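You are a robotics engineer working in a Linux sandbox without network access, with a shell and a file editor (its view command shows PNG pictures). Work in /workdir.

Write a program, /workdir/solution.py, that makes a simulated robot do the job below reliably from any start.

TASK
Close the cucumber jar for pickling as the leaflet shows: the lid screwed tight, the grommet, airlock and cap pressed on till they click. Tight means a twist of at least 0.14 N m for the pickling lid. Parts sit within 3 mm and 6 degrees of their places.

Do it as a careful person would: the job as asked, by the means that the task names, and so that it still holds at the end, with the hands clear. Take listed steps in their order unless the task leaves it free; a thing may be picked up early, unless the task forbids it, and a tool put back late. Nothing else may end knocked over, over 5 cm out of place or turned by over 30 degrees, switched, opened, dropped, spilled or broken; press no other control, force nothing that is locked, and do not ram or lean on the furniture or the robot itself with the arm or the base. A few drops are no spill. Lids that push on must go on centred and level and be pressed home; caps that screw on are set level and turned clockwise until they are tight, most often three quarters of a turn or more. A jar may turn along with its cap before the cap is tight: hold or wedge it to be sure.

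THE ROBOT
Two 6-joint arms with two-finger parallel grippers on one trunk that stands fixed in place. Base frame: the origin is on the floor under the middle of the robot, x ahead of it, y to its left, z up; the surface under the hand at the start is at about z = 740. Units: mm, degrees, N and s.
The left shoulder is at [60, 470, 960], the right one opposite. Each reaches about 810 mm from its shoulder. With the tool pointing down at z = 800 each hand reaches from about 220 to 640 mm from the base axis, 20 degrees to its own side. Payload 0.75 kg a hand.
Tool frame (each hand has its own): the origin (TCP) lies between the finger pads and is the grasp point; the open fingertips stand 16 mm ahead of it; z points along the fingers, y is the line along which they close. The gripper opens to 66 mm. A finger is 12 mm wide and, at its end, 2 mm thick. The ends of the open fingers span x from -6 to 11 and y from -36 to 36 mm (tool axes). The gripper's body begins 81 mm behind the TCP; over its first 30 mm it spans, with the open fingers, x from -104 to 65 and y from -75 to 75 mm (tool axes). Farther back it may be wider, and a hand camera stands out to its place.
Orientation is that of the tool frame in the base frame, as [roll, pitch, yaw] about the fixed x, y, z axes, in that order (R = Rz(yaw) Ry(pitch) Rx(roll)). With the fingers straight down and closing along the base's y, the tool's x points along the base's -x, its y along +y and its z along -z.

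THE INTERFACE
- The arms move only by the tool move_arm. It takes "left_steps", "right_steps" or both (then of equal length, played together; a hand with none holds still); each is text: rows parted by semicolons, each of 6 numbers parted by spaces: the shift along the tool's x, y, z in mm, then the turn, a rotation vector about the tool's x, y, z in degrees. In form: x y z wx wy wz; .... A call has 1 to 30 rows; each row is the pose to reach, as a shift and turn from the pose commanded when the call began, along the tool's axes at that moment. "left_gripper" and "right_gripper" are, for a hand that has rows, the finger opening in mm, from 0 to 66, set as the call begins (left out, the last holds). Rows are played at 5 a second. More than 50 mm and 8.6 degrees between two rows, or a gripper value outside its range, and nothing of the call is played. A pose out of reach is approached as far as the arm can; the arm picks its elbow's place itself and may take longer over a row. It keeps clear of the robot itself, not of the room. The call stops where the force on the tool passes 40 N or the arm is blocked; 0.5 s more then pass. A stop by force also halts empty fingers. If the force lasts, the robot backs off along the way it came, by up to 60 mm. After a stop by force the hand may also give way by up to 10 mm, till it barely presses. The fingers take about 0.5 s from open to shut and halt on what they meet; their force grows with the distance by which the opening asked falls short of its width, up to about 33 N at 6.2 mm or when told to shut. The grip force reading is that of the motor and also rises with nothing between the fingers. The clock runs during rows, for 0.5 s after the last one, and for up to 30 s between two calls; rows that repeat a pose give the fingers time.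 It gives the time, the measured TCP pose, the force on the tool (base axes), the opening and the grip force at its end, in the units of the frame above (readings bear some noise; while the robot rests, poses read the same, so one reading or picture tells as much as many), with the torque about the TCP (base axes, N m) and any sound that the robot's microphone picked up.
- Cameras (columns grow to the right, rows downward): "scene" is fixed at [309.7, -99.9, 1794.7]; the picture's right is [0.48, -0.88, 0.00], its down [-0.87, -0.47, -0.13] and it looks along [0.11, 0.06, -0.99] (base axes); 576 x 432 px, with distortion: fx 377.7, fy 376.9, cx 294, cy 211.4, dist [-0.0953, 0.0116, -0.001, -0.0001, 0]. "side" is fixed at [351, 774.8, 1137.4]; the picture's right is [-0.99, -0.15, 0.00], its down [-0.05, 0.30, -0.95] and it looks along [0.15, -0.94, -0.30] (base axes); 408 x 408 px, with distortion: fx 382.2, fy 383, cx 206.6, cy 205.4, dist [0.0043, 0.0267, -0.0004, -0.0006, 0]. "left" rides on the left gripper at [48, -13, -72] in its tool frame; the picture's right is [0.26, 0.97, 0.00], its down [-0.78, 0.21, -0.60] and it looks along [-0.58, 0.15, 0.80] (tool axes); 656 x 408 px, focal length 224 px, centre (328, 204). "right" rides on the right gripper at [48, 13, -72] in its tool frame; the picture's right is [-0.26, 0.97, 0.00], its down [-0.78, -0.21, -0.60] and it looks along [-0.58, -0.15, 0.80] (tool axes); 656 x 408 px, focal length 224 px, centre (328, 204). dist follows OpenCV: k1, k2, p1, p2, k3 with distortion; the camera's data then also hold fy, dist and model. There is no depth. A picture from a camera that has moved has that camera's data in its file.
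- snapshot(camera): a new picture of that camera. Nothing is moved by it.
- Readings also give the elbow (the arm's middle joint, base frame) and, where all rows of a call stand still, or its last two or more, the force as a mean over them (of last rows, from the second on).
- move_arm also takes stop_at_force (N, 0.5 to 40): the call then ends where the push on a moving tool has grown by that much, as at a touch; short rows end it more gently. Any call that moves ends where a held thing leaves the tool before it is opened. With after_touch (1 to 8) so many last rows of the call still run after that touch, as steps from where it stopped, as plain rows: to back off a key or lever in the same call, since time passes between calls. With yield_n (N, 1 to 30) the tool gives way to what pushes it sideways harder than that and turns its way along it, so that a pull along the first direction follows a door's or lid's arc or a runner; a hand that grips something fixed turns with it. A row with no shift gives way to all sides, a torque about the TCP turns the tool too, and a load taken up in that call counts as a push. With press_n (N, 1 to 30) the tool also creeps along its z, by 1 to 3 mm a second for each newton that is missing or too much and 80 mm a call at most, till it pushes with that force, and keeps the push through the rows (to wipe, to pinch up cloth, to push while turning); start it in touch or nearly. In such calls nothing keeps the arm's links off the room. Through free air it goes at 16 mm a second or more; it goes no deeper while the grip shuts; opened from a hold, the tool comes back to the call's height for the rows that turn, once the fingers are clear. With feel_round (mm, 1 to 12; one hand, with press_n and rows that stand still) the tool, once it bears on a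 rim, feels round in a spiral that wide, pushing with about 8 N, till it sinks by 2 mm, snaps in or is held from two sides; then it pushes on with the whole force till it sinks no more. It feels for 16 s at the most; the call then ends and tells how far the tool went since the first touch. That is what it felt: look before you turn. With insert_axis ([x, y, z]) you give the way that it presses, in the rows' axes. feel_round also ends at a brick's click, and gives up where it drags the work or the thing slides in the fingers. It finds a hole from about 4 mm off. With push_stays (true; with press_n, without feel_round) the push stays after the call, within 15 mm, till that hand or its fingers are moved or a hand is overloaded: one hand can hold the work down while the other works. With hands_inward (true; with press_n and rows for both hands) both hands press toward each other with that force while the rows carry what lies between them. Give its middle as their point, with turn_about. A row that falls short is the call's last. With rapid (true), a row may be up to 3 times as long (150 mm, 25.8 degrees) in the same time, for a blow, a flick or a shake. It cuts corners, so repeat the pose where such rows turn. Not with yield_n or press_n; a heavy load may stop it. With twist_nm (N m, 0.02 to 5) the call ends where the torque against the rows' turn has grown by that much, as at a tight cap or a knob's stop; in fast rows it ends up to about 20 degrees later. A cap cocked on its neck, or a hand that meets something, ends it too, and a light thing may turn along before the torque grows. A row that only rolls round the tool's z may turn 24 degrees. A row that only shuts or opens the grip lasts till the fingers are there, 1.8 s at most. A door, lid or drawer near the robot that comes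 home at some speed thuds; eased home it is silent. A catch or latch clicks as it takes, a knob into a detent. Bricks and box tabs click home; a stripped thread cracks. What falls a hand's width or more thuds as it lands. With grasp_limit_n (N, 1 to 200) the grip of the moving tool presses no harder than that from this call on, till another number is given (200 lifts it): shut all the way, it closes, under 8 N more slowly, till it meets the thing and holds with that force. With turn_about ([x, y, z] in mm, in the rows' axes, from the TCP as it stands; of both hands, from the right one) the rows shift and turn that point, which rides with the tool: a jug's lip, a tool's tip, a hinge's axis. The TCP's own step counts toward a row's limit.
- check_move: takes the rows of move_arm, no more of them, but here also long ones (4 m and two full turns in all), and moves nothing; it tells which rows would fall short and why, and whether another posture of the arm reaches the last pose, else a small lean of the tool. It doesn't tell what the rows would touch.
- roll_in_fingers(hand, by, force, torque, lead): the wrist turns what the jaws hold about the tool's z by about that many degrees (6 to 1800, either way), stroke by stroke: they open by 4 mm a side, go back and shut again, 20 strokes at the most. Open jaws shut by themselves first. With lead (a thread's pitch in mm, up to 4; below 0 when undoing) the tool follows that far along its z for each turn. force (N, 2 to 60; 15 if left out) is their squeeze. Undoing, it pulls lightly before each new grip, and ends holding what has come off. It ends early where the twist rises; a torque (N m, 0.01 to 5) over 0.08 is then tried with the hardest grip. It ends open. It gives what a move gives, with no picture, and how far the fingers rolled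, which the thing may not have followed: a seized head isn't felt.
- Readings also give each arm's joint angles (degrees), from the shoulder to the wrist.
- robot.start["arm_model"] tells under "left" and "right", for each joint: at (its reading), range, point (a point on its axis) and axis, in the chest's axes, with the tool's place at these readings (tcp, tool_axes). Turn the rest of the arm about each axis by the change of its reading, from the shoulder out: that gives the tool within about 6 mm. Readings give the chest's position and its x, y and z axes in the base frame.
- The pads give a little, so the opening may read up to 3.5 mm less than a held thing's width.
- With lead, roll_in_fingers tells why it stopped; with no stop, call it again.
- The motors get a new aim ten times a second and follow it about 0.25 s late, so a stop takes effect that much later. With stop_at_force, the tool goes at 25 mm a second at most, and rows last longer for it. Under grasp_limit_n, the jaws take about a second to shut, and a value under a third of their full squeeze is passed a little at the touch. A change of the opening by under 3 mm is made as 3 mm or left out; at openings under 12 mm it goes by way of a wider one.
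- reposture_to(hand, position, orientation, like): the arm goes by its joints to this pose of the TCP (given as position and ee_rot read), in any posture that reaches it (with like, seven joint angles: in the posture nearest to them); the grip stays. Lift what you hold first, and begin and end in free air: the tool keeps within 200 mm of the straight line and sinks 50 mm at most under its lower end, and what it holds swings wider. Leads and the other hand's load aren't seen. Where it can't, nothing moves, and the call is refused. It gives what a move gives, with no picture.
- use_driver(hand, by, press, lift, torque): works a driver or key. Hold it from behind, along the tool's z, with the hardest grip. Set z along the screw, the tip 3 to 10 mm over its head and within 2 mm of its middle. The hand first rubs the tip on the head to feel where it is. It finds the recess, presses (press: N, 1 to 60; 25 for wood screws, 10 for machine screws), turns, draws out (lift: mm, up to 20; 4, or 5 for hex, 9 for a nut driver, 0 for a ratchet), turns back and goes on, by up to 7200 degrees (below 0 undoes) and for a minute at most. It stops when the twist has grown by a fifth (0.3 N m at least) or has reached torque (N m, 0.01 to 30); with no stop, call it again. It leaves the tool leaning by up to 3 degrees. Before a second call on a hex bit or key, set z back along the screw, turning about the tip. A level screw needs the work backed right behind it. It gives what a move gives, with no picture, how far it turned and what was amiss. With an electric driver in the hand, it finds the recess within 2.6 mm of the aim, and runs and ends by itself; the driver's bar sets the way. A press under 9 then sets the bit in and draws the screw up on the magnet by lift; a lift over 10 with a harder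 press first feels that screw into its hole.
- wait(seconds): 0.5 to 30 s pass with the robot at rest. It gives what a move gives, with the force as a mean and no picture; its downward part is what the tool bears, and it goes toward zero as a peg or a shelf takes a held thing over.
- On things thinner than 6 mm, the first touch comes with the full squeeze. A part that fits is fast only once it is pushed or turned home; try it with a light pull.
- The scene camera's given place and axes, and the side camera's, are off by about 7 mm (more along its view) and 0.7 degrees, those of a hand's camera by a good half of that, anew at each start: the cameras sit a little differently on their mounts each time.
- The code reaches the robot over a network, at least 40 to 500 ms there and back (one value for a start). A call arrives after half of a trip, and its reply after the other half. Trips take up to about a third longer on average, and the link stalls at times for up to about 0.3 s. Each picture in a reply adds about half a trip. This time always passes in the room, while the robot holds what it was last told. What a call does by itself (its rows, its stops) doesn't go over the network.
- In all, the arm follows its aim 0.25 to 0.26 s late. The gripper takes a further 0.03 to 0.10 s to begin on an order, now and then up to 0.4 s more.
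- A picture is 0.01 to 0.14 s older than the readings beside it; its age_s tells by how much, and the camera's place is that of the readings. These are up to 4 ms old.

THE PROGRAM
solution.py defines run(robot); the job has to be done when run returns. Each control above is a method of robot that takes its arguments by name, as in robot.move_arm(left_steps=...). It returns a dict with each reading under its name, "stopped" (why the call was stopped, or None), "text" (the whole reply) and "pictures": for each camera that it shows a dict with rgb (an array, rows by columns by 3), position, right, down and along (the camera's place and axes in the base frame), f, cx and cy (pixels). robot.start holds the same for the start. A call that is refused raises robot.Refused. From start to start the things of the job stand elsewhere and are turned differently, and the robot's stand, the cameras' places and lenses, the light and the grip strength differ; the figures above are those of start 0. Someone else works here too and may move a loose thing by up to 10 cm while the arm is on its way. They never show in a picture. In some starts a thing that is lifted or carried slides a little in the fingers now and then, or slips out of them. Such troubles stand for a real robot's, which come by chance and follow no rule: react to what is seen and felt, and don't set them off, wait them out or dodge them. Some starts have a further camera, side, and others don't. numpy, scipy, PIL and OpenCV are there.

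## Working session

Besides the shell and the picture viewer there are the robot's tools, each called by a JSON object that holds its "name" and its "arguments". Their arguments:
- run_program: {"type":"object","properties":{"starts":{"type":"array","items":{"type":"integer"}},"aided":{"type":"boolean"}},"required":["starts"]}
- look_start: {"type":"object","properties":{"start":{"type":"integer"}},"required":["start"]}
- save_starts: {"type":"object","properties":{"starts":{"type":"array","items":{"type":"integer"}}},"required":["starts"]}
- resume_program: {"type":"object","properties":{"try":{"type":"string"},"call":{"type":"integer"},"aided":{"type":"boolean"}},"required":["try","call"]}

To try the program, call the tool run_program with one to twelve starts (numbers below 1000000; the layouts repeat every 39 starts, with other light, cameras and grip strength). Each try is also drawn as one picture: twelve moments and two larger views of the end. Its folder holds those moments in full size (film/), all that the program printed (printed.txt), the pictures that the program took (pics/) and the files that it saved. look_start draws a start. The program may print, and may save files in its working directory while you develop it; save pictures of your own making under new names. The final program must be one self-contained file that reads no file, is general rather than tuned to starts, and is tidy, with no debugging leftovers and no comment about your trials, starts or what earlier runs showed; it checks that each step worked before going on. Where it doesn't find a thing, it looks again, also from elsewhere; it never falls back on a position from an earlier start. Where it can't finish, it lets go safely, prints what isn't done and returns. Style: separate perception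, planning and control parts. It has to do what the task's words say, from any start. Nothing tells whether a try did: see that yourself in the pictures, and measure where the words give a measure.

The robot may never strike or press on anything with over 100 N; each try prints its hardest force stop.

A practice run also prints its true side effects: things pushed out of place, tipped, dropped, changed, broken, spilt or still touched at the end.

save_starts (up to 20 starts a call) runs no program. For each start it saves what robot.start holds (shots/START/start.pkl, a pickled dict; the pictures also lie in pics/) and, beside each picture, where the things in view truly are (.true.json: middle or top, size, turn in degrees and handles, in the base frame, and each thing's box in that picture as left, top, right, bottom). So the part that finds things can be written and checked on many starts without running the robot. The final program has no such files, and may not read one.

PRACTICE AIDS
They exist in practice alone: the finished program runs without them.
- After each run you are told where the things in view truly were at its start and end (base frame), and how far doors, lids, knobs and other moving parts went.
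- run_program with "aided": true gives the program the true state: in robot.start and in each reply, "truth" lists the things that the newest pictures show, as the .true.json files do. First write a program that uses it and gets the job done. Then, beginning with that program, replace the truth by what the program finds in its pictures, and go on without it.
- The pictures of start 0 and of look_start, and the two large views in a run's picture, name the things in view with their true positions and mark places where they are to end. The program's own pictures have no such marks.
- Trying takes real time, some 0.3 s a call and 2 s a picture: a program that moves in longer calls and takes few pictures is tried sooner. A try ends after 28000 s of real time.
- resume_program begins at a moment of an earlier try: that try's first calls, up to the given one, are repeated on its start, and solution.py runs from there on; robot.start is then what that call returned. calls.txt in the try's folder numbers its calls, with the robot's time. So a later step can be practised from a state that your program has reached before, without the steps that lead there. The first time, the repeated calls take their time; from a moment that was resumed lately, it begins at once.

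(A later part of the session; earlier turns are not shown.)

```bash
cd /workdir && cat dev/src/45_skills.py
```

```text
# Poses of the left hand for looking round: TCP, heading, tilt and sideways lean.
SURVEY = (((260, 200, 1060), 0, -5, 0), ((430, 190, 1050), 25, -12, -14),
          ((440, 300, 1040), 10, -6, 14), ((380, 400, 1050), 85, 12, 10),
          ((290, 300, 1070), 55, -15, -14))
PARKED = ((300, 540, 1110), 10, 0, 0)
MID_TABLE = np.array([380.0, 0.0, 0.0])


def posture(side, tcp, heading, tilt, lean, lift=0.0):
    s = SIDES[side]
    axes = hand_axes(s * heading, tilt) @ about(0, s * lean)
    return arm_joints(side, np.array(tcp) * [1.0, -s, 1.0] + lift * UP, axes)


class Skills:
    """Looking, carrying and feeling, with one arm at a time while the other one is parked."""

    def __init__(self, robot):
        self.body, self.world = Body(robot), World()
        self.planner, self.rig = Planner(self.world), self.world.rig
        self.views = {}            # the newest view of each camera
        self.working = None        # the arm that is not parked
        self.hold = None           # the stance in which a part is held

    # ---- Moving

    @property
    def arm(self):
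        return self.body.arms[self.working]

    def load_of(self, side):
        """The part in a hand, in its tool frame."""
        return self.hold.held if self.hold and self.hold.side == side else None

    @property
    def load(self):
        return self.load_of(self.working)

    def tool(self):
        return self.rig.tool(self.working, self.arm.q)

    def feel(self):
        """Checks after a move that the load is still held and that the arm has met nothing."""
        if self.hold and self.body.arms[self.hold.side].opening < SHUT:
            side = self.hold.side
            lost = self.hold.held.carried(*self.rig.tool(side, self.body.arms[side].q))
            self.hold = None
            if not self.world.over_jar(lost):
                self.world.put(table_poses(lost.shape, lost.shape.leans, lost.middle)[0])
            raise Trouble(f"the {lost.shape.name} has slipped out of the fingers")
        if self.body.leaning:
            raise Trouble("the arm has touched something")

    def go(self, side, q, opening=None):
        """Moves an arm on a clear way to these joint angles; an empty hand takes this opening."""
        if side != self.working:
            self.park()
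        self.working = side
        opening = None if self.load else opening
        width = max(opening or 0, self.arm.opening)
        path = self.planner.route(side, self.arm.q, q, width, self.load)
        if not path:
            self.back_off()
            path = self.planner.route(side, self.arm.q, q, width, self.load)
        if not path:
            raise Trouble("there is no clear way for the arm")
        self.body.travel({side: path}, opening)
        self.feel()

    def park(self):
        if self.working:
            self.go(self.working, posture(self.working, *PARKED))
        self.working = None

    def slide(self, stance, thing, end):
        """Moves the tool straight up or down to a height over its stance on a thing."""
        start = self.offset(stance, thing, stance.pinch)[2]
        rises = np.linspace(start, end, int(abs(end - start) / 20) + 2)[1:]
        self.body.travel({stance.side: self.planner.joints(stance, thing, rises)})
        self.feel()

    def back_off(self):
        """Takes the working hand up and away from whatever it is at, empty fingers opened."""
        if not self.working:
            return
        self.body.relax(self.working)
        if not self.load and self.arm.squeeze > 1.5:
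            self.body.grip(self.working, min(self.arm.opening + 12, WIDE_OPEN))
        tcp, axes = self.tool()
        for way in (UP, -axes[:, 2]):
            path = self.rig.joints(self.working, tcp + np.outer([20, 40, 60], way), axes)
            if np.isfinite(awkwardness(path)).all() and np.abs(path - self.arm.q).max() < 40:
                self.body.travel({self.working: path})
                return

    def offset(self, stance, thing, point):
        """How far a point of the tool is from where the stance on the thing has it."""
        return -self.body.miss(stance.side, self.planner.joints(stance, thing), point)

    def step(self, stance, thing, point, height, **options):
        """One short move of a point of the tool toward a height over its place."""
        self.body.nudge(stance.side, self.planner.joints(stance, thing, height), point, **options)
        self.feel()
        return self.offset(stance, thing, point)

    def centre(self, stance, thing, point, height):
        for _ in range(8):
            if level_length(self.offset(stance, thing, point)) < 0.7:
                return
            self.step(stance, thing, point, height)

    def feel_down(self, stance, thing, point, lowest, gate=-np.inf):
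        """Lowers a point of the tool toward its place; tells whether it came to bear on something.

        The gate is the height of a narrow opening: there it is centred anew and goes in gently.
        """
        offset, free, patience = self.offset(stance, thing, point), self.arm.force[2], 6
        for _ in range(40):
            height = offset[2]
            if height < lowest:
                break
            gap = height - gate
            if -1 < gap < 6 and level_length(offset) > 1 and patience:
                stride, patience = min(0.4, gap - 2), patience - 1
            else:
                stride = np.clip((min(gap, height) if gap > -4 else height) - 4.5, 3.5, 12)
            offset = self.step(stance, thing, point, max(height - stride, lowest - 1.5))
            stuck = height - offset[2] < 0.5 * stride
            if self.body.slipping or self.arm.force[2] > max(free, 1) + (2.5 if stuck else 6):
                return True
            if not stuck or stride < 1:
                free = max(free, self.arm.force[2])
        return False

    # ---- Looking

    def view(self, camera):
        self.views[camera] = self.rig.aim(self.body.picture(camera))
        return self.views[camera]

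    def survey(self):
        """Looks round with both hands, calibrates the arms and finds what is on the table."""
        world, views = self.world, []
        for lift in (0.0, 50.0):
            for pose in SURVEY + (PARKED,):
                self.body.travel({side: [posture(side, *pose, lift)] for side in SIDES})
                views += map(self.body.picture, ["scene"] if pose is PARKED else SIDES)
            world.hands = [side for side in SIDES if not dazzled(taken_by(side, views))]
            views = [view for view in views if view.camera in world.hands + ["scene"]]
            if world.calibrate(views):
                break
        else:
            raise Trouble("too few parts are in sight to calibrate the cameras")
        self.views = {view.camera: view for view in views}
        for shape in (JAR,) + PARTS:
            if shape not in world.things:
                if thing := world.search(table_poses(shape, shape.leans[:1]), views):
                    world.put(thing)
        found = find_leaflet(self.views["scene"], world.others()), find_block(views, world.others())
        world.obstacles = list(filter(None, found))

    def look_round(self, views):
        """Yields these views, and then more and more of them from all over the table."""
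        if views:
            yield views
        sides = [side for side in self.world.hands if not self.load_of(side)]
        for side, pose in product(sorted(sides, key=lambda side: side != self.working), SURVEY):
            options = np.array([posture(side, *pose, lift) for lift in (0.0, 40.0, 80.0)])
            options = options[np.isfinite(awkwardness(options))]
            options = options[self.planner.clearance(side, options, WIDE_OPEN) > 25]
            if len(options):
                self.go(side, options[0], WIDE_OPEN)
                views = views + [self.view(side)]
                if len(views) > 1:
                    yield views
        self.park()
        yield [self.view("scene")] + views

    def sweep(self, poses, first_views):
        """Yields where a part in one of these poses seems to be, no place more than twice."""
        offered = []
        for views in self.look_round(first_views):
            if thing := self.world.search(poses, views, offered):
                offered.append(thing.middle)
                yield thing

    def look(self, thing, side=None, q=None, opening=None, slants=HIGH):
        """A view of a thing from a hand near these joint angles, or near where it is."""
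        side, q = side or self.working, self.arm.q if q is None else q
        load = self.load_of(side)
        width = self.body.arms[side].opening if load or not opening else opening
        q = self.planner.outlook(self.views[side], q, thing, width, load, slants)
        self.go(side, q, opening)
        return self.view(side)

    def look_down(self, thing):
        """A view of a thing from straight above, from an empty hand if one gets there."""
        top = max(other.hull()[..., 2].max() for other in [thing, *self.world.others()]
                  if level_length(other.middle - thing.middle) < 60)
        options = []
        for side, inward in product(self.world.hands, (0.0, 0.2, 0.4, 0.7)):
            load = self.load_of(side)
            height = top + 70 + (load.shape.height / 2 if load else 0)
            point = (1 - inward) * thing.middle * LEVEL + inward * MID_TABLE + height * UP
            cost, q = self.planner.over(side, point, load)
            cost += 3 * (side != self.working) + 15 * bool(load) + 60 * inward
            options.append((cost, side, q))
        cost, side, q = min(options, key=lambda option: option[0])
        if not np.isfinite(cost):
            raise Trouble(f"neither hand gets over the {thing.shape.name}")
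        return self.look(thing, side, q, WIDE_OPEN, STEEP)

    def measure(self, shape, view):
        """Finds a part on the table anew in a close view, which also refines the calibration."""
        world, known = self.world, self.world.things[shape]
        fits = world.fit_either_way([view], known, spread_of(4, 1, 0, 4 * known.lying), 0.15)
        if not (fits and (fit := fits[0]).good):
            return False
        if np.linalg.norm(fit.thing.foot - known.foot) > 3:
            world.put(fit.thing)
        world.sight(view, list(world.marks), 1.5)
        world.adjust([view])
        known = world.things[shape] if shape in world.marks else fit.thing
        fit = world.fit(view, known, spread_of(2, 0.5, 0, 2 * known.lying))
        if fit and fit.good:
            world.things[shape] = fit.thing
        return True

    def track(self, view, doubt=3.0, shape=None):
        """Finds the jar anew in a view, by its anchor or this part.

        Tells whether that was seen, or gives None where too much of it is hidden to tell.
        """
        known = self.world.things[shape or self.world.anchor]
        fit = self.world.fit(view, known, spread_of(doubt, 0.7), self.load)
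        if not (fit and fit.good):
            return False if fit and fit.visible > 0.4 else None
        hazy = known.shape is JAR and self.load
        if not hazy or level_length(fit.thing.foot - known.foot) > 4:
            self.world.move_stack(fit.thing)
        return True

    def find_jar(self):
        """Looks at the jar from above, after searching the table for it if it has been moved."""
        world = self.world
        if JAR in world.things and self.track(self.look_down(world.things[world.anchor]), 4):
            return
        shape = LID if LID in world.stack else JAR
        height = world.things[LID].foot[2] if shape is LID else TABLE_Z
        for thing in self.sweep([Thing(shape, height * UP)], []):
            world.move_stack(thing)
            if self.track(self.look_down(world.things[world.anchor]), 5):
                return
        raise Trouble("the jar is nowhere to be seen")

    def find(self, shape):
        """Finds a part on the table however it lies, looking first where it last was.

        A poor likeness counts only if the whole table shows no better one.
        """
        world, fits = self.world, []
        views = [self.look_down(world.things[shape])] if shape in world.things else []
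        for thing in self.sweep(table_poses(shape, shape.leans), views):
            world.put(thing)
            close = [self.look_down(thing), self.look(thing, slants=OBLIQUE)]
            if fit := world.identify(thing, close):
                fits.append(fit)
                if fit.support > 0.7:
                    break
        if not fits:
            world.remove(shape)
            raise Trouble(f"the {shape.name} is nowhere to be seen")
        world.put(max(fits, key=lambda fit: fit.support).thing)

    def watch_load(self, view, closely=False):
        """Looks at the part in hand and takes note if it has slid between the fingers.

        Only a close watch heeds small shifts, and a part that the grip has put out of shape.
        """
        tcp, axes = self.tool()
        expected = self.load.carried(tcp, axes)
        squashed = max(2 * self.hold.grip.radius - self.arm.opening - 1, 0)
        if expected.shape is GROMMET and not closely:
            return

        def fitted(doubt):
            pinch = tcp + axes @ self.hold.pinch
            return fit_outline(view, expected, spread_in_grip(expected, pinch, axes[:, 1], doubt))

        still = fitted(0.4)
        moved = still if still.support > 0.88 else max(fitted(2.0), fitted(6.0), key=Fit.merit)
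        slid = (np.linalg.norm(moved.thing.foot - expected.foot) > 2 + squashed
                or angle_between(moved.thing.axis, expected.axis) > 3 + squashed)
        if slid and moved.good and moved.support > max(0.72, still.support + 0.1):
            self.hold = replace(self.hold, held=moved.thing.seen_from(tcp, axes))
        elif closely and still.support > 0.7:
            self.hold = replace(self.hold, held=still.thing.seen_from(tcp, axes))
        elif still.support < 0.45 and still.visible > 0.3 and expected.shape is not GROMMET:
            raise Trouble(f"the {expected.shape.name} is no longer in the fingers as it was taken")

    # ---- Handling

    def close_on(self, stance, thing):
        grip = stance.grip
        for _ in range(5):
            offset = self.step(stance, thing, stance.pinch, 0.0, height_weight=1.5)
            if np.linalg.norm(offset) < 1.5 or self.arm.force[2] > 10:
                break
        if np.linalg.norm(offset) > 5:
            raise Trouble(f"the fingers do not get round the {thing.shape.name}")
        self.body.grip(stance.side, 0, 4 if grip.force > 8 else 9, grasp_limit_n=grip.force)
        give = 11 if thing.shape is GROMMET else 7
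        if not -give < self.arm.opening - 2 * grip.radius < 2.5:
            raise Trouble(f"the fingers did not close on the {thing.shape.name}")

    def grasp(self, stance, thing):
        """Shuts the fingers on a part, which then counts as held and centred between them."""
        self.close_on(stance, thing)
        held, height = thing.seen_from(*self.tool()), stance.grip.height
        axis = unit(held.axis * [1, 0, 1])
        held = Thing(thing.shape, held.at(height) * [1, 0, 1] - height * axis, axis)
        self.hold = replace(stance, held=held)
        self.world.remove(thing.shape)

    def pick(self, stance):
        """Takes a part from where it lies and lifts it."""
        shape, side, world = stance.held.shape, stance.side, self.world
        known = world.things[shape]
        hover = self.planner.joints(stance, known, HOVER)
        view = self.look(known, side, hover, stance.grip.opening)
        seen, thing = self.measure(shape, view), world.things[shape]
        if (not seen or level_length(thing.middle - known.middle) > 20
                or angle_between(thing.axis, known.axis) > 20):
            raise Trouble(f"the {shape.name} is not where it was")
        hover = self.planner.joints(stance, thing, HOVER)
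        if not np.abs(hover - self.arm.q).max() < 2:
            self.go(side, hover)
        self.slide(stance, thing, 7)
        fit = world.fit(self.view(side), thing, spread_of(1.5, 0.7, 0, 1.5 * thing.lying))
        if not (fit and fit.good):
            raise Trouble(f"the {shape.name} is not between the fingers")
        self.grasp(stance, fit.thing)
        self.slide(stance, fit.thing, HOVER)
        self.watch_load(self.view(side))

    def let_go(self, stance, thing, rise):
        """Opens the fingers from a part that rests in this pose, and takes the hand up."""
        self.hold = None
        self.body.grip(stance.side, stance.grip.opening)
        if self.arm.opening < stance.grip.opening - 4:
            self.body.grip(stance.side, stance.grip.opening, 4)
        if self.arm.opening < stance.grip.opening - 4:     # wedged in an opening
            self.body.grip(stance.side, max(self.arm.opening - 4, 0))
        self.world.put(thing)
        self.slide(stance, thing, rise)

    def set_down(self, rest, doubt=0.0):
        """Leaves the part in hand on the table; doubt is how much lower it may hang than known."""
        rise = max(HOVER, doubt + 25)
        stance = self.planner.headed(self.hold, rest, rise)
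        if not np.isfinite(stance.cost):
            raise Trouble(f"the {rest.shape.name} cannot be set down there")
        self.go(stance.side, self.planner.joints(stance, rest, rise))
        self.slide(stance, rest, doubt + 6)
        self.feel_down(stance, rest, stance.pinch, -5.0)
        self.body.relax(stance.side)
        self.let_go(stance, rest.moved(self.offset(stance, rest, stance.pinch) * LEVEL), rise)

    def put_aside(self):
        """Sets the part in hand down wherever that is easiest, however it hangs in the fingers."""
        shape = self.hold.held.shape
        doubt = 0.8 * shape.height
        rests = self.planner.rests(shape, lying=True)
        if not rests:
            raise Trouble(f"there is no room to set the {shape.name} down")
        costs = [self.planner.headed(self.hold, rest, doubt + 25).cost + 50 * rest.lying
                 for rest in rests]
        self.set_down(rests[np.argmin(costs)], doubt)
```

```bash
cd /workdir && cat dev/src/50_job.py
```

```text
# =============================================================================================
# The job
# =============================================================================================

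@dataclass(frozen=True)
class Seat:
    """Heights of a part's underside over the table: as it enters, lies loose and is fastened."""
    entry: float
    rest: float
    home: float
    clicks: int = 0            # how many fits have snapped in once this part is in place
    cocked: float = 5.0        # the greatest lean at which it can still be fastened
    drop: float = 0.0          # how far it falls after it is let go

    @property
    def gate(self):
        return self.entry - self.rest - self.drop

    @property
    def rise(self):
        return self.gate + 22

    def holds(self, thing, fastened):
        """Whether a part's height and lean are right, before or after it is fastened."""
        lean = angle_between(thing.axis, UP)
        highest = self.home + 5 if fastened else self.rest + 4 + lean / 10
        return (self.home - 4 < thing.foot[2] - TABLE_Z < highest
                and lean < (5 if fastened else self.cocked))


SEATS = {PRESS: Seat(165, 122, 122), WEIGHT: Seat(165, 125.5, 125.5), LID: Seat(165, 159, 151.5),
         GROMMET: Seat(186.5, 180.5, 179, 1, 38), AIRLOCK: Seat(196, 177, 176, 2),
         FLOAT: Seat(268, 210, 210, 2, 10, 38), CAP: Seat(268, 261, 260, 3)}
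# Shifts of the aim for each try at an opening that a part has missed.
AIMS = np.array([[0, 0, 0], [0, 0, 0], [1.5, 0, 0], [-1.5, 0, 0], [0, 1.5, 0], [0, -1.5, 0]])
PUSHES_IN_GRIP = (9, 12, 15, 18, 21, 24, 27, 30)
PUSHES = PUSHES_IN_GRIP + (33, 36, 40)
THREAD_PITCH = 6.0
TIGHT = 0.14
SNUG = 0.16                    # a twist as read, beyond what a lid that runs free shows
TWIST_MARGINS = (1, 0.3), (2, 0.15), (3, 0.1)      # readings in a row, and their least excess
ATTEMPTS = 8


def tight(twists):
    """Whether the last twists read leave TIGHT or more when the joints' friction is taken off."""
    return any(min(twists[-count:]) > TIGHT + spare for count, spare in TWIST_MARGINS)


class Job(Skills):
    """The leaflet's steps, each one checked and, if need be, done again."""

    def goal(self, shape):
        """The pose in which a part is to be let go."""
        things = self.world.things
        centre = things[LID if LID in self.world.stack else JAR].foot
        if shape is WEIGHT:
            stray = (things[PRESS].foot - centre) * LEVEL
            centre = centre + unit(stray) * max(level_length(stray) - 1, 0)
        return Thing(shape, centre * LEVEL + (TABLE_Z + SEATS[shape].rest + SEATS[shape].drop) * UP)

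    def on_table(self, shape):
        return shape in self.world.things and self.world.things[shape].foot[2] < TABLE_Z + 100

    def fetch(self, shape):
        """Gets a part into a hand that can put it in its place, by way of the table if need be."""
        rise = SEATS[shape].rise
        if self.hold and self.planner.headed(self.hold, self.goal(shape), rise).cost > 30:
            self.put_aside()
        for _ in range(5):
            if self.hold:
                return
            if shape not in self.world.things:
                self.find(shape)
            goal = self.goal(shape)
            stance, rest = self.planner.first_leg(self.world.things[shape], goal, rise)
            self.pick(stance)
            if rest is not goal:
                self.set_down(rest)
        raise Trouble(f"the {shape.name} does not get to the jar")

    def aimed(self, shape):
        """The stance for the part in hand at its goal."""
        stance = self.planner.headed(self.hold, self.goal(shape), SEATS[shape].rise)
        if not np.isfinite(stance.cost):
            raise Trouble(f"the {shape.name} is held in a way that does not reach the jar")
        return stance

    def approach(self, shape):
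        """Carries the part in hand to a little over its opening, looking at the jar on the way."""
        rise, stance = SEATS[shape].rise, self.aimed(shape)
        over = self.planner.joints(stance, self.goal(shape), rise)
        view = self.look(self.world.things[self.world.anchor], stance.side, over)
        self.watch_load(view)
        if not self.track(view):
            self.find_jar()
        stance = self.aimed(shape)
        self.go(stance.side, self.planner.joints(stance, self.goal(shape), rise))
        return stance

    def lower(self, stance, goal):
        """Lowers the part in hand toward its goal; tells whether it got there."""
        shape, foot = goal.shape, stance.held.foot
        lowest = {GROMMET: 2.0, FLOAT: 1.5}.get(shape, -5.0)
        bears = self.feel_down(stance, goal, foot, lowest, SEATS[shape].gate)
        if bears or shape is GROMMET:
            self.body.relax(stance.side)
        if shape is GROMMET:
            return True        # once it is let go, it finds the hole by itself
        self.watch_load(self.view(stance.side))
        height = self.offset(replace(stance, held=self.load), goal, self.load.foot)[2]
        if shape is FLOAT:
            return height < SEATS[shape].gate - 7
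        if height < -3.5 and not bears:
            raise Trouble(f"nothing bears the {shape.name} where the jar was")
        return height < 3.5

    def insert(self, shape):
        """Puts the part in hand in its place and lets it go."""
        seat, stance = SEATS[shape], self.approach(shape)
        for aim in AIMS:
            self.slide(stance, self.goal(shape), seat.gate + 6)
            view = self.view(stance.side)
            self.watch_load(view, closely=shape in (GROMMET, AIRLOCK, FLOAT))
            seen = [self.track(view, 1.5, each) for each in (AIRLOCK, LID)
                    if each in self.world.stack]
            if False in seen and not any(seen):
                raise Trouble(f"the jar does not show under the {shape.name}")
            stance, goal = replace(stance, held=self.load), self.goal(shape).moved(aim)
            if self.lower(stance, goal):
                break
        else:
            raise Trouble(f"the {shape.name} does not go in")
        if shape is AIRLOCK:
            self.shove(shape, stance.held.foot, PUSHES_IN_GRIP)
        self.leave(stance, goal)

    def leave(self, stance, goal):
        """Lets go of a part at its goal; one that has play there is centred first."""
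        seat, foot = SEATS[goal.shape], stance.held.foot
        if goal.shape in (PRESS, WEIGHT, FLOAT):
            self.centre(stance, goal, foot, self.offset(stance, goal, foot)[2] + 1)
        thing = goal.moved(self.offset(stance, goal, foot) * LEVEL)
        self.world.stack.append(goal.shape)
        self.let_go(stance, thing, seat.rise + 10)
        self.world.put(thing.moved(-seat.drop * UP))

    def stray(self, shape):
        """Looks at a part in the jar from above; tells how far it is off the jar's middle."""
        world = self.world
        view = self.look(world.things[JAR], opening=WIDE_OPEN, slants=STEEP)
        for each in (shape, JAR):
            fit = world.fit(view, world.things[each], spread_of(2, 0.7))
            if fit and fit.good:
                world.put(fit.thing)
            elif each is shape:
                raise Trouble(f"the {shape.name} does not show in the jar")
        return level_length(world.things[shape].foot - world.things[JAR].foot)

    def reach_for(self, shape, stances_on, rise):
        """Brings the open fingers to a part that is in its place; gives their stance."""
        thing = self.world.things[shape]
        stances = [stance.charged(3 * (stance.side != self.working))
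                   for stance in stances_on(thing, rise)]
        stance = stances[np.argmin(costs_of(stances))]
        if not np.isfinite(stance.cost):
            raise Trouble(f"neither hand gets to the {shape.name}")
        over = self.planner.joints(stance, thing, rise)
        if stance.side != self.working:
            self.track(self.look(self.world.things[self.world.anchor], stance.side, over))
        thing = self.world.things[shape]
        self.go(stance.side, self.planner.joints(stance, thing, rise), stance.grip.opening)
        self.slide(stance, thing, 7)
        return stance

    def centre_in_jar(self, shape):
        """Takes the press or the weight again and shifts it until it is in the jar's middle."""
        for allowed in (1.1, 1.5, 2.0):
            if self.stray(shape) < allowed:
                return
            stance = self.reach_for(shape, self.planner.stances, SEATS[shape].rise)
            thing = self.world.things[shape]
            self.grasp(stance, thing)
            self.world.stack.remove(shape)
            goal = Thing(shape, self.world.things[JAR].foot * LEVEL + thing.foot[2] * UP)
            self.leave(self.hold, goal)
        if self.stray(shape) > 3:
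            raise Trouble(f"the {shape.name} stays off the jar's middle")

    def swing(self, stance, lid, creep, angles, push, **options):
        """Turns the lid clockwise through these angles while pushing on it.

        The hand creeps by so much for each degree. Tells the angle reached and if it stopped.
        """
        tcp, axes = replace(stance, heading=stance.heading - angles).tool(lid)
        path = self.rig.joints(stance.side, tcp + np.outer(angles, creep), axes)
        stopped = self.body.bear(stance.side, path, push, stance.pinch, **options)
        return rotvec_of(stance.tool(lid)[1] @ self.tool()[1].T)[2], stopped

    def stroke(self, stance, span, creep, twists):
        """Grips the lid and turns it: briskly while it runs free, then in short, firm steps.

        Tells the angle, and adds the twist after each of these steps to twists.
        """
        lid, angle, snug = self.world.things[LID], 0.0, twists[-1] > SNUG
        self.slide(stance, lid, 5)
        self.close_on(stance, lid)
        if not snug:
            arc = max(span - 12, 25)
            angles = np.linspace(0, arc, int(arc / 7.5) + 2)[1:]
            angle, stopped = self.swing(stance, lid, creep, angles, 6, twist_nm=TIGHT)
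            snug = stopped or self.arm.torque[2] > SNUG
        for _ in range(4):
            if snug and angle < span - 6 and not tight(twists):
                angle, _ = self.swing(stance, lid, creep, angle + np.linspace(3, 11, 4), 14)
                twists.append(self.arm.torque[2])
                snug = twists[-1] > SNUG
        self.body.relax(stance.side)
        self.body.grip(stance.side, stance.grip.opening)
        return angle

    def screw(self):
        """Screws the lid tight, stroke by stroke; the push on it keeps the jar from turning.

        Where the strokes drag the jar along, the next ones lean the other way.
        """
        world, twists, origin = self.world, [0.0], None
        stance, span = self.planner.stroke(world.things[LID], self.working)
        side, descent = stance.side, -THREAD_PITCH / 360 * UP
        self.go(side, self.planner.joints(stance, world.things[LID], 22), stance.grip.opening)
        for _ in range(int(900 / span) + 3):
            if not any(self.track(self.view(side)) for _ in range(2)):
                raise Trouble("the lid is not where it was")
            origin = origin or world.things[LID]
            drift = (world.things[LID].foot - origin.foot) * LEVEL
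            creep = descent - unit(drift) * np.clip(level_length(drift) - 1, 0, 4) / span
            angle = self.stroke(stance, span, creep, twists)
            lid = world.things[LID].moved(angle * descent)
            world.put(lid)
            turned = replace(stance, heading=stance.heading - angle)
            if tight(twists):
                self.slide(turned, lid, 25)
                if lid.foot[2] > TABLE_Z + SEATS[LID].home + 3.5:
                    raise Trouble("the lid jams before it is down")
                print(f"lid: tight, with a twist of {twists[-1]:.2f} N m read at the wrist")
                return
            headings = np.linspace(turned.heading, stance.heading, int(span / 10) + 1)
            back = self.planner.joints(replace(stance, heading=headings), lid, 20)
            self.body.travel({side: [self.planner.joints(turned, lid, 8), *back]})
        raise Trouble("the lid does not get tight")

    def clicked(self, shape):
        """Whether all fits up to this part were heard to snap in, and none to pop out since."""
        return self.body.clicks >= SEATS[shape].clicks

    def shove(self, shape, point, pushes):
        """Pushes straight down, harder each time, until the part is heard to snap in."""
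        q = self.arm.q
        for push in pushes:
            if self.clicked(shape) or self.body.bear(self.working, [q] * 3, push, point):
                break
        self.body.relax(self.working)

    def press_home(self, shape):
        """Presses on a part with the fingertips until it clicks."""
        stance = self.planner.pressing(self.world.things[shape], self.working)
        over = self.planner.joints(stance, self.world.things[shape], 25)
        if stance.side != self.working:
            self.track(self.look(self.world.things[LID], stance.side, over))
        thing = self.world.things[shape]
        self.go(stance.side, self.planner.joints(stance, thing, 25), stance.grip.opening)
        self.slide(stance, thing, 11)
        if not self.feel_down(stance, thing, stance.pinch, -7.0, 1.0):
            raise Trouble(f"the fingertips do not meet the {shape.name}")
        self.shove(shape, stance.pinch, PUSHES)
        self.slide(stance, thing, 35)
        if shape is CAP and not self.clicked(shape):
            self.press_under_cap()
        if not self.clicked(shape):
            raise Trouble(f"the {shape.name} did not click")

    def press_under_cap(self):
        """Pushes the airlock down by its body, as the jolt of the cap can loosen the grommet."""
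        stance = self.reach_for(AIRLOCK, self.planner.stances_under_cap, HOVER)
        airlock, side = self.world.things[AIRLOCK], stance.side
        self.close_on(stance, airlock)
        self.body.relax(side)
        self.shove(CAP, stance.pinch, PUSHES_IN_GRIP)
        self.body.grip(side, 0, 5, grasp_limit_n=3)
        self.body.relax(side)
        self.body.grip(side, self.arm.opening + 4, 3)
        self.let_go(stance, airlock, HOVER)

    def inspect(self, shape, fastened):
        """Looks whether a part sits on the jar's axis, at about its height and upright enough."""
        world, seat = self.world, SEATS[shape]
        view = self.look(world.things[shape], opening=50, slants=STEEP if shape is FLOAT else HIGH)
        if shape is not LID:
            self.track(view, 2)
        guess = Thing(shape, world.things[LID].foot * LEVEL + world.things[shape].foot[2] * UP)
        play = {LID: 3.0, FLOAT: 2.0}.get(shape, 0.7)
        fit = world.fit(view, guess, spread_of(play, 2, 0 if shape is FLOAT else 2))
        if shape is GROMMET and not (fastened or fit and fit.support > 0.8):
            fit = world.fit(view, guess.moved(2 * UP), spread_of(2, 2, 14))
        if shape is FLOAT and not (fit and fit.good):
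            fit = world.fit(view.through_mouth(world.things[AIRLOCK]), guess, spread_of(play, 2))
        if not (fit and fit.good):
            raise Trouble(f"the {shape.name} does not show in its place")
        if not seat.holds(fit.thing, fastened):
            raise Trouble(f"the {shape.name} sits askew")
        if shape is LID:
            world.move_stack(Thing(LID, fit.thing.foot))
        else:
            world.put(guess)

    def fasten(self, shape):
        """Does what the leaflet asks once a part is in its place, and checks the outcome."""
        if shape in (PRESS, WEIGHT):
            self.centre_in_jar(shape)
            return
        self.inspect(shape, fastened=False)
        if shape is LID:
            self.screw()
        elif not self.clicked(shape):
            self.press_home(AIRLOCK if shape is FLOAT else shape)
        else:
            return
        self.inspect(shape, fastened=True)

    def find_on_jar(self, shape):
        """Looks for a part in and on the jar, from above and aslant; tells whether it is there."""
        world, seat = self.world, SEATS[shape]
        guesses = [Thing(shape, self.goal(shape).foot * LEVEL + (TABLE_Z + height) * UP)
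                   for height in sorted({seat.home, seat.rest, seat.entry})]
        world.put(guesses[-1])
        views = [self.look_down(guesses[0]), self.look(guesses[0], slants=ASLANT)]
        world.remove(shape)
        self.track(views[0])
        spreads = [spread_of(1.5, 2, 1.5), spread_of(6, 2, 7), spread_of(2, 2, seat.cocked / 2.5)]
        thing = agreed_pose(views, product(guesses, spreads))
        if thing:
            world.put(thing)
            if seat.holds(thing, fastened=False):
                world.stack.append(shape)
        return bool(thing)

    def recover(self, shape):
        """Backs off after trouble and finds out where the jar and the part are now.

        A part in hand is set down to be taken anew, unless a moved jar accounts for the trouble.
        """
        self.back_off()
        with suppress(Trouble):
            self.feel()
        stood = self.world.things[JAR].foot
        if not self.on_table(shape):
            self.find_jar()
        if self.hold and level_length(self.world.things[JAR].foot - stood) < 5:
            with suppress(Trouble):
                self.put_aside()
        if self.hold:
            return
        if shape in self.world.stack:
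            self.world.stack.remove(shape)
        if self.on_table(shape) or not self.find_on_jar(shape):
            self.find(shape)

    def place(self, shape):
        """One step of the leaflet, taken up again from how things are after any trouble."""
        self.planner.shunned = []
        for attempt in range(ATTEMPTS):
            try:
                if attempt:
                    self.recover(shape)
                if shape not in self.world.stack:
                    self.fetch(shape)
                    self.insert(shape)
                self.fasten(shape)
                return
            except Trouble as trouble:
                print(f"{shape.name}: {trouble}")
                if self.working:
                    self.planner.shunned.append((self.working, self.arm.q))
        raise Trouble(f"the {shape.name} is not in place after {ATTEMPTS} attempts")

    def take_stock(self):
        """Finds the jar and the parts, looking again for any that the first look has missed."""
        self.survey()
        with suppress(Trouble):
            self.find_jar()
        if JAR not in self.world.things:
            raise Trouble("there is no jar in sight")
        for shape in PARTS:
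            with suppress(Trouble):
                if shape not in self.world.things:
                    self.find(shape)

    def withdraw(self):
        """Sets down whatever is held and takes the hands clear."""
        mishaps = Trouble, self.body.robot.Refused
        with suppress(*mishaps):
            self.back_off()
        with suppress(*mishaps):
            if self.hold:
                self.put_aside()
        with suppress(*mishaps):
            self.park()
        if self.hold:
            print(f"The {self.hold.held.shape.name} is still held: it could not be set down.")


def run(robot):
    job, undone = Job(robot), list(PARTS)
    try:
        job.take_stock()
        while undone:
            job.place(undone[0])
            print(f"{undone.pop(0).name}: in place")
    except (Trouble, robot.Refused) as trouble:
        print(f"Stopped: {trouble}. Not done: {', '.join(shape.name for shape in undone)}.")
    finally:
        job.withdraw()
```

```bash
cd /workdir && cat dev/src/40_control.py; cat dev/t_drift.py; cat /tmp/show.py
```

```text
# =============================================================================================
# Control: moving the soft arms
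# =============================================================================================

JOINT_STIFFNESS = np.array([1.4, 4.4, 4.1, 1.5, 2.0, 1.0])         # N m per degree
JOINT_FRICTION = np.array([0.22, 0.68, 0.38, 0.06, 0.06, 0.22])    # in degrees of command
ROW_SHIFT, ROW_TURN, MOST_ROWS = 45.0, 8.0, 30
SETTLING_TIME = 0.3            # pictures lag, and an arm still sways when its move ends


def gravity_lead(q):
    """How far the command has to lead the joints to bear the arm's weight."""
    upper, fore = np.sin(np.radians([q[1] + 11.0, q[1] + q[2]]))
    return np.array([0.0, -1.15 * upper - 0.45 * fore, -0.35 * fore, 0.0, -0.25, 0.0])


def push_lead(side, q, push, point):
    """How far the command has to lead for a point of the tool to push straight down."""
    return -push * np.degrees(arm_jacobian(side, q, point)[2]) / 1000 / JOINT_STIFFNESS


def row_lengths(side, path):
    """How many rows of the greatest length it takes from each point of a joint path to the next."""
    _, _, tcp, axes = arm_chain(side, path)
    shift = np.linalg.norm(np.diff(tcp, axis=0), axis=1)
    swing = np.linalg.norm(rotvec_of(axes[1:] @ np.swapaxes(axes[:-1], 1, 2)), axis=1)
    return np.maximum(shift / ROW_SHIFT, swing / ROW_TURN) + 1e-9


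def interpolated(path, marks, at):
    """The joint angles at some marks, of a path whose points have the given marks."""
    return np.column_stack([np.interp(at, marks, joint) for joint in np.transpose(path)])


def in_reach(path):
    if not np.isfinite(path).all():
        raise Trouble("a pose is out of reach")


class Arm:
    """One arm's readings, and the joint angles that it is thought to be commanded to."""

    def __init__(self, side, reply):
        self.side = side
        self.read(reply)
        self.mounts = []           # where each picture put the camera in the tool frame
        self.bias = np.zeros(6)    # the lead that is needed beyond gravity_lead
        self.restart()

    def restart(self):
        """At the start and after a stop, the arm is commanded to stay where it is."""
        self.command = self.holding(self.q)
        self.drag = np.zeros(6)    # how far each joint's friction is taken up, from -1 to 1

    def read(self, reply):
        axes = Rotation.from_euler("xyz", reply[self.side + "_ee_rot"], degrees=True).as_matrix()
        self.q = arm_joints(self.side, np.array(reply[self.side + "_position"], float), axes)
        self.opening = reply[self.side + "_grip_width"]
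        self.squeeze = reply[self.side + "_grip_force"]
        self.force = np.array(reply.get(self.side + "_mean force", reply[self.side + "_ft_force"]))
        self.torque = np.array(reply[self.side + "_torque"], float)

    def read_view(self, view):
        """A picture brings no readings, but its camera's given pose tells the joint angles."""
        axes = view.given_axes @ hand_camera(self.side)[1].T
        self.mounts.append((view.given_place - arm_chain(self.side, self.q)[2]) @ axes)
        tcp = view.given_place - axes @ np.median(self.mounts, axis=0)
        self.q = arm_joints(self.side, tcp, axes)
        view.q, view.opening = self.q, self.opening

    def holding(self, q):
        """The command under which the joints rest at q without any strain."""
        return q + gravity_lead(q) + self.bias

    def learn_bias(self):
        self.bias += 0.5 * (self.command - JOINT_FRICTION * self.drag - self.holding(self.q))

    def steps(self, commands):
        """The rows that take the command through these joint angles; they then count as sent."""
        _, _, tcp, axes = arm_chain(self.side, np.vstack([self.command, commands]))
        rows = np.hstack([(tcp[1:] - tcp[0]) @ axes[0], rotvec_of(axes[0].T @ axes[1:])])
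        for change in np.diff(np.vstack([self.command, commands]), axis=0):
            self.drag = np.clip(self.drag + change / JOINT_FRICTION, -1, 1)
        self.command = np.array(commands[-1])
        return "; ".join(" ".join(f"{value:.3f}" for value in row) for row in rows)

    def commands_along(self, path, push=0.0, point=(0.0, 0.0, 0.0)):
        """Commands for a joint path, led by what weight, friction and a push will hold back."""
        commands = []
        for before, q in zip([self.q, *path], path):
            lead = push_lead(self.side, q, push, point)
            way = np.tanh((q - before + np.clip(lead, -0.3, 0.3)) / 0.2)
            commands.append(self.holding(q) + lead + JOINT_FRICTION * way)
        return commands


class Body:
    """The robot's two arms, its cameras and its microphone."""

    def __init__(self, robot):
        self.robot = robot
        self.arms = {side: Arm(side, robot.start) for side in SIDES}
        self.clicks = 0            # how many fits were heard to snap in and not to pop out again
        self.leaning = False       # whether an arm leant on something during the last move
        self.slipping = False      # whether that move ended as a held thing left its place

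    def listen(self, reply):
        heard = str(reply.get("heard"))
        self.clicks += heard.count("snap") + heard.count("click") - heard.count("pop")
        return reply

    def send(self, commands, opening=None, **options):
        """Plays joint commands, given for each arm that moves; tells why they stopped, if so."""
        paths = {side: in_reach([self.arms[side].command, *commands[side]]) for side in commands}
        lengths = np.max([row_lengths(side, path) for side, path in paths.items()], axis=0)
        marks = np.concatenate([row + np.linspace(0, 1, int(length / 1.04) + 2)[1:]
                                for row, length in enumerate(lengths)])
        self.leaning = False
        for batch in np.array_split(marks, (len(marks) - 1) // MOST_ROWS + 1):
            for side, path in paths.items():
                rows = interpolated(path, np.arange(len(path)), batch)
                options[side + "_steps"] = self.arms[side].steps(rows)
                if opening is not None:
                    options[side + "_gripper"] = float(opening)
            reply = self.listen(self.robot.move_arm(**options))
            self.leaning |= "leant on" in reply["text"]
            self.slipping = "left the tool" in str(reply["stopped"])
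            for arm in self.arms.values():
                arm.read(reply)
            if reply["stopped"]:
                for side in paths:
                    self.arms[side].restart()
                return reply["stopped"]
        return None

    def travel(self, paths, opening=None):
        """Moves one arm or both through free air along joint paths, easing into the end."""
        fine, marks = {}, {}
        for side, path in paths.items():
            corners = [self.arms[side].command, *self.arms[side].commands_along(in_reach(path))]
            fine[side] = np.vstack([np.linspace(a, b, 40) for a, b in zip(corners, corners[1:])])
            marks[side] = np.r_[0.0, np.cumsum(row_lengths(side, fine[side]))]
        length = max(0.3, *(each[-1] for each in marks.values()))
        rows = int(np.ceil(length + 0.6))
        shares = np.r_[np.linspace(0, 1 - min(0.25 / length, 0.4), rows + 1)[1:], 1.0]
        stopped = self.send({side: interpolated(fine[side], marks[side], shares * marks[side][-1])
                             for side in paths}, opening)
        if stopped:
            raise Trouble(f"the arm did not get there: {stopped}")
        for side in paths:
            self.arms[side].learn_bias()

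    def bear(self, side, path, push, point, **options):
        """Follows a fine joint path while a point of the tool pushes straight down."""
        arm = self.arms[side]
        commands = arm.commands_along(in_reach(path), push, point)
        return self.send({side: [(arm.command + commands[0]) / 2, *commands]}, **options)

    def relax(self, side):
        """Takes all strain off the joints where they stand."""
        arm = self.arms[side]
        self.send({side: np.linspace(arm.command, arm.holding(arm.q), 4)[1:]})

    def grip(self, side, opening, rows=2, **options):
        self.send({side: [self.arms[side].command] * rows}, opening, **options)

    def miss(self, side, goal, point):
        """How far a point of the tool is from where it would be at the goal's joint angles."""
        _, _, tcp, axes = arm_chain(side, in_reach([goal, self.arms[side].q]))
        return np.subtract(*(tcp + axes @ point))

    def nudge(self, side, goal, point, height_weight=0.7):
        """Moves a point of the tool a short way to its goal, sparing joints that would reverse."""
        arm = self.arms[side]
        slope = arm_jacobian(side, arm.q, point)
        weights = np.array([2.0, 2.0, height_weight, 1.2, 1.2, 0.3])
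        wanted = np.r_[self.miss(side, goal, point), slope[3:] @ (goal - arm.q)] * weights
        slope = slope * weights[:, None]
        options = []
        for used in product((0, 1), repeat=3):
            part = slope * np.r_[used, 1, 1, 1]
            change = np.linalg.solve(part.T @ part + 0.3 * np.eye(6), part.T @ wanted)
            slack = np.tanh(np.abs(change) / 0.03) * JOINT_FRICTION * (np.sign(change) - arm.drag)
            doubt = part * (0.25 * np.abs(slack) + 0.06)
            options.append((np.sum((wanted - part @ change)**2) + np.sum(doubt**2), change + slack))
        change = min(options, key=lambda option: option[0])[1]
        rows = int(np.linalg.norm(wanted[:3] / weights[:3]) / 8) + 1
        shares = np.r_[1:rows + 1, rows] / rows
        stopped = self.send({side: arm.command + np.outer(shares, change)})
        if stopped and not self.slipping:
            raise Trouble(f"the hand has met something: {stopped}")

    def picture(self, camera):
        time.sleep(SETTLING_TIME)
        view = View(camera, self.listen(self.robot.snapshot(camera=camera))["pictures"][camera])
        if camera in SIDES:
            self.arms[camera].read_view(view)
        return view
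import pickle,glob,re,sys,numpy as np
np.set_printoptions(precision=1,suppress=True)
out=[]
for f in sorted(glob.glob('/workdir/runs/0[345]*/rec.pkl')):
    run=f.split('/')[-2]
    if int(run[:3]) not in (36,37,38,39,40,48,50,51,52): continue
    log=open(f[:-7]+'log.txt').read()
    m=re.search(r'^ *(\d+) +[\d.]+ CHECKPOINT lid',log,re.M)
    if not m: continue
    n0=int(m[1]); st=re.findall(r'STRAY ([\d.]+) \[(.*?)\]',log)
    S=[]; h=open(f,'rb'); i=0
    while True:
        try: nm,kw,r=pickle.load(h)
        except Exception: break
        T={t['name']:t for t in (r.get('truth') or [])}
        if i>=n0 and 'cucumber jar' in T and 'pickling weight' in T:
            j,w=T['cucumber jar'],T['pickling weight']; S.append((i,*(np.array(w['centre'])-j['centre'])[:2],j['yaw'],*j['centre'][:2]))
        i+=1
    if len(S)<3: continue
    S=np.array(S); out.append((run,st[-1],S))
    print(run,'stray',st[-1][0],'[%s]'%' '.join(st[-1][1].split()),'true first',S[0,1:3],'last',S[-1,1:3],'jar turn %.0f'%((S[-1,3]-S[0,3]+180)%360-180),'move',S[-1,4:]-S[0,4:],flush=True)
pickle.dump(out,open('/tmp/drift.pkl','wb'))
import pickle,sys,numpy as np
res=dict(pickle.load(open('/tmp/drift3.pkl','rb')))
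rows=res[sys.argv[1]]; on=False
for i,nm,k,T,r,L in rows:
    s=' '.join(L)
    if 'SCREW' in s: on=True
    if 'CHECKPOINT grommet' in s: break
    if on and nm=='move_arm':
        side='left' if 'left_steps' in k else 'right'
        print(i,'jar',T[0,:2].astype(int),'y%d t%d'%tuple(T[0,3:5]),'z',T[0,5:].astype(int),'w',(T[1,:2]-T[0,:2]).astype(int),'y%d'%((T[1,3]-T[0,3])%360),'lid',(T[3,:2]-T[0,:2]).astype(int),'F',r[side+'_ft_force'],'g',r[side+'_grip_width'],k[side+'_steps'],'tw' if 'twist_nm' in k else '')
```

```bash
cd /workdir && ls runs/070_start271 runs/070_start271/film | head -30; cat runs/070_start271/printed.txt; ls runs | grep 260; cat dev/t_drift4.py; cat dev/rec.py; cat dev/dbg.py | head -80
```

```text
runs/070_start271:
calls.txt
film
film.png
pics
printed.txt
solution.py

runs/070_start271/film:
00_0s.png
01_21s.png
02_76s.png
03_99s.png
04_124s.png
05_179s.png
06_224s.png
07_315s.png
08_395s.png
09_512s.png
10_703s.png
11_743s.png
press: in place
weight: in place
lid: the arm did not get there: stopped in row 4 (right hand): the held thing left the tool; the commanded pose is now the measured one
lid: tight, with a twist of 0.37 N m read at the wrist
lid: in place
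grommet: in place
airlock: the arm did not get there: stopped in row 4 (right hand): the held thing left the tool; the commanded pose is now the measured one
airlock: in place
float: in place
cap: in place
061_start260
073_start260
074_start260
import pickle,numpy as np,collections
res=pickle.load(open('/tmp/drift3.pkl','rb'))
A=collections.defaultdict(list)
for run,rows in res:
    stage='lid'; prev=None; held=False
    for i,nm,k,T,r,L in rows:
        s=' '.join(L)
        if nm=='move_arm' and prev is not None and np.isfinite(T[:2,0]).all() and np.isfinite(prev[:2,0]).all():
            side='left' if 'left_steps' in k else 'right'; g=k.get(side+'_gripper'); w=r[side+'_grip_width']
            kind='close' if g==0 else 'open' if g is not None and held else 'turn' if 'twist_nm' in k else ('held%d'%min(k[side+'_steps'],6) if held else 'free')
            d=(T[1,:2]-T[0,:2])-(prev[1,:2]-prev[0,:2]); dw=T[1,:2]-prev[1,:2]; dj=T[0,:2]-prev[0,:2]
            A[stage,kind].append((d@d,dw@dw,dj@dj,T[0,4],abs((T[1,3]-T[0,3]-prev[1,3]+prev[0,3]+180)%360-180),d@d>=4))
        if nm=='move_arm':
            side='left' if 'left_steps' in k else 'right'; held=r[side+'_grip_force']>2.5
        for key,name in (('SCREW','screw'),('CHECKPOINT grommet','grommet'),('CHECKPOINT airlock','airlock'),('CHECKPOINT float','later')):
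            if key in s: stage=name
        prev=T
for k,v in A.items():
    v=np.array(v,float)
    if v[:,0].sum()>1: print(k,len(v),'sum d2 per run %.2f  dw2 %.2f dj2 %.2f tilted %d yawslip %.1f big %d'%(v[:,0].sum()/70,v[:,1].sum()/70,v[:,2].sum()/70,(v[:,3]>0).sum(),v[:,4].sum()/70,v[:,5].sum()))
import pickle as _pk, sys as _sys
np.set_printoptions(precision=2, suppress=True, linewidth=170)
class Recorder:
    """Writes every call and reply to rec.pkl (a stream of pickles)."""
    def __init__(s, robot):
        s._r=robot; s.start=robot.start; s.Refused=robot.Refused; s.f=open('rec.pkl','wb'); s.n=0; s.last=robot.start; s.put('start',{},robot.start)
    def put(s,name,kw,r):
        r=dict(r); r['pictures']={k:dict(p,rgb=cv2.imencode('.png',p['rgb'],[cv2.IMWRITE_PNG_COMPRESSION,1])[1]) for k,p in (r.get('pictures') or {}).items()}
        _pk.dump((name,kw,r),s.f); s.f.flush()
    def __getattr__(s,name):
        def call(**kw):
            r=getattr(s._r,name)(**kw); s.n+=1; s.put(name,kw,r); s.last=r; return r
        return call
import os as _os, time as _time, traceback as _tb
NAME={'jar':'cucumber jar','press':'pickle press','weight':'pickling weight','lid':'pickling lid','grommet':'grommet','airlock':'airlock','float':'airlock float','cap':'airlock cap','block':'airlock block'}
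DBG=dict(t=0,pic=0,ims={},robot=None)
def log(*a): print('%3d %5.1f'%(DBG['robot'].n,DBG['t']),*a,file=DBG['f'],flush=True)
def _wrap(cls,name,after=None,before=None):
    f=getattr(cls,name)
    def g(*a,**k):
        if before: before(*a,**k)
        r=f(*a,**k)
        if after: after(r,*a,**k)
        return r
    setattr(cls,name,g)
def tilt_of(h): return np.degrees(np.arctan2(-h.axis[0],-h.axis[2]))
def _sent(st,b,commands,opening=None,**k):
    r=DBG['robot'].last; DBG['t']=r['time_s']; side=list(commands)[0]; a=b.arms[side]; p=arm_chain(side,a.q)[2]
    ex={k:str(v)[:90] for k,v in r.items() if k in('heard','stopped') and v is not None}
    log('  mv',side[0],len(commands[side]),'p',p.round(1),'F',a.force.round(1),'tz',a.torque[2],'g',a.opening,a.squeeze,{k:v for k,v in k.items() if not k.endswith(('steps','gripper','_n'))} or '',ex or '')
_wrap(Body,'send',_sent)
_fit=fit_outline
def fit_outline(view,guess,spread,cover=()):
    f=_fit(view,guess,spread,cover)
    if getattr(view,'n',0) and view.pixel_size(guess.middle)<1.0:
        d=f.thing.foot-guess.foot
        if _sys._getframe(2).f_code.co_name!='sight' and not {'identify','agreed_pose'}&set((_sys._getframe(2).f_code.co_name,_sys._getframe(3).f_code.co_name,_sys._getframe(1).f_code.co_name)): log('    fit p%d'%view.n,guess.shape.name,'%.2f/%.2f/%.2f'%(f.support,f.visible,f.colour),'d',d.round(1),'%.1f deg'%angle_between(f.thing.axis,guess.axis),'foot',f.thing.foot.round(1),'' if f.good else 'BAD')
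        im=DBG['ims'].setdefault(view.n,{}); DBG['ims'].pop(view.n-40,0); im[guess.shape.name]=(view.project(outline(f.thing,view.place,4*view.pixel_size(guess.middle))[0]),f.good)
        out=np.clip(255*(view.image/255)**.8,0,255).astype(np.uint8)[:,:,::-1].copy()
        for uv,good in im.values():
            for x,y in np.round(uv).astype(int):
                if 0<=x<out.shape[1] and 0<=y<out.shape[0]: out[y,x]=(255,0,255) if good else (0,0,255)
        cv2.putText(out,str(view.n),(3,14),0,.5,(255,255,0),1); cv2.imwrite('p%03d.png'%view.n,out)
    return f
def _pic(v,b,c):
    if DBG.get('on'): v.n=DBG['robot'].n; cv2.imwrite('p%03d.png'%v.n,np.clip(v.image,0,255).astype(np.uint8)[:,:,::-1])
_wrap(Body,'picture',_pic)
_wrap(Skills,'survey',lambda r,j:(DBG.update(on=1),log('SURVEY',*['%s %s'%(k.name,t.middle[:2].round()) for k,t in j.world.things.items()])))
_wrap(Skills,'pick',None,lambda j,s:log('PICK',s.held.shape.name,s.side,'tilt %.0f head %.0f cost %.1f'%(tilt_of(s.held),s.heading,s.cost),j.world.things[s.held.shape].middle.round(1)))
_wrap(Skills,'grasp',lambda r,j,s,t:log('HELD',(j.load.foot-s.held.foot).round(1),j.load.axis))
_wrap(Skills,'watch_load',lambda r,j,v,**k:j.hold is DBG['h'] or log('SLID',(j.load.foot-DBG['h'].held.foot).round(1),'%.1f deg'%angle_between(j.load.axis,DBG['h'].held.axis)),lambda j,v,**k:DBG.update(h=j.hold))
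for _n in ('sweep','find','find_jar','set_down','centre','put_aside','back_off'): _wrap(Skills,_n,None,lambda *a,_n=_n,**k:log(_n.upper()))
for _n in ('insert','screw','press_home','inspect','find_on_jar','leave'): _wrap(Job,_n,None,lambda *a,_n=_n,**k:log(_n.upper()))
_wrap(Job,'stray',lambda r,j,s:(log('STRAY %.1f'%r,(j.world.things[s].foot-j.world.things[JAR].foot)[:2].round(1))))
_wrap(Job,'lower',lambda r,*a:log('LOWERED',r))
_wrap(Job,'place',None,lambda j,s:checkpoint(j,s.name))
_wrap(World,'identify',lambda r,w,t,v:log('IDENT',t.shape.name,len(v),t.middle.round(),r and ('sup %.2f lean %.0f head %.0f'%(r.support,angle_between(r.thing.axis,UP),bearing(r.thing.axis)),r.thing.middle.round(1))))
_ap=agreed_pose
def agreed_pose(v,s):
    t=_ap(v,s); log('AGREED',t and (t.foot.round(1),'%.1f deg'%angle_between(t.axis,UP))); return t
def _tr(s,*a): log('TROUBLE',*a)
Trouble.__init__=_tr
def truth(*names):
    T=DBG['robot'].snapshot(camera='scene').get('truth') or []
    log('TRUTH',*['%s %s %s yaw %s tilt %s |'%(n,t['centre'],t['foot_top_z'],t['yaw'],t['tilt']) for n in names for t in T if t['name']==NAME[n]])
class _P(_pk.Pickler):
    def persistent_id(s,o):
        if isinstance(o,Shape): return o.name
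        if isinstance(o,Recorder): return 'ROBOT'
    def reducer_override(s,o):
        if isinstance(o,type) and globals().get(o.__name__) is o and o.__module__==Job.__module__: return eval,('__import__("builtins")._G["%s"]'%o.__name__,)
        if isinstance(o,View): return _pk.copyreg._reconstructor if 0 else __import__('copyreg')._reconstructor,(View,object,None),{**o.__dict__,'image':None if o.image is None else np.zeros(o.image.shape[:2]+(0,),np.uint8),'free':None,'cache':{}}
        return NotImplemented
class _U(_pk.Unpickler):
    def persistent_load(s,n): return DBG['robot'] if n=='ROBOT' else globals()[n.upper()]
__import__('builtins')._G=globals()
def checkpoint(job,tag,extra=None):
    n=DBG['robot'].n; log('CHECKPOINT',tag,'call',n)
    with open('ck_%s.pkl'%tag,'wb') as f: _P(f).dump((job,extra,n))
def restore(path):
    job,extra,DBG['robot'].n=_U(open('/workdir/runs/'+path+'.pkl','rb')).load(); DBG['on']=1
    for a in job.body.arms.values(): a.__dict__.setdefault('mounts',[a.__dict__.get('mount')]*9)
    return job,extra
def begin(robot):
    DBG['f']=open('log.txt','w'); DBG['robot']=Recorder(robot); return DBG['robot']
_wrap(Skills,'step',lambda r,*a,**k:log('    off',r.round(1)))
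_wrap(Job,'swing',lambda r,j,*a,**k:log('    swung',r[0].round(0),j.arm.torque[2]))
_wrap(Planner,'stroke',lambda r,*a:log('STROKE',r[0].side,'tilt %.0f head %.0f cost %.1f'%(tilt_of(r[0].held),r[0].heading,r[0].cost),r[1]))
_run=run
def run(robot):
    try: _run(begin(robot))
    except Exception: log('CRASH',_tb.format_exc()); raise
    log('END rss',__import__('resource').getrusage(0).ru_maxrss//1024,'cpu %.0f'%_time.process_time())
```

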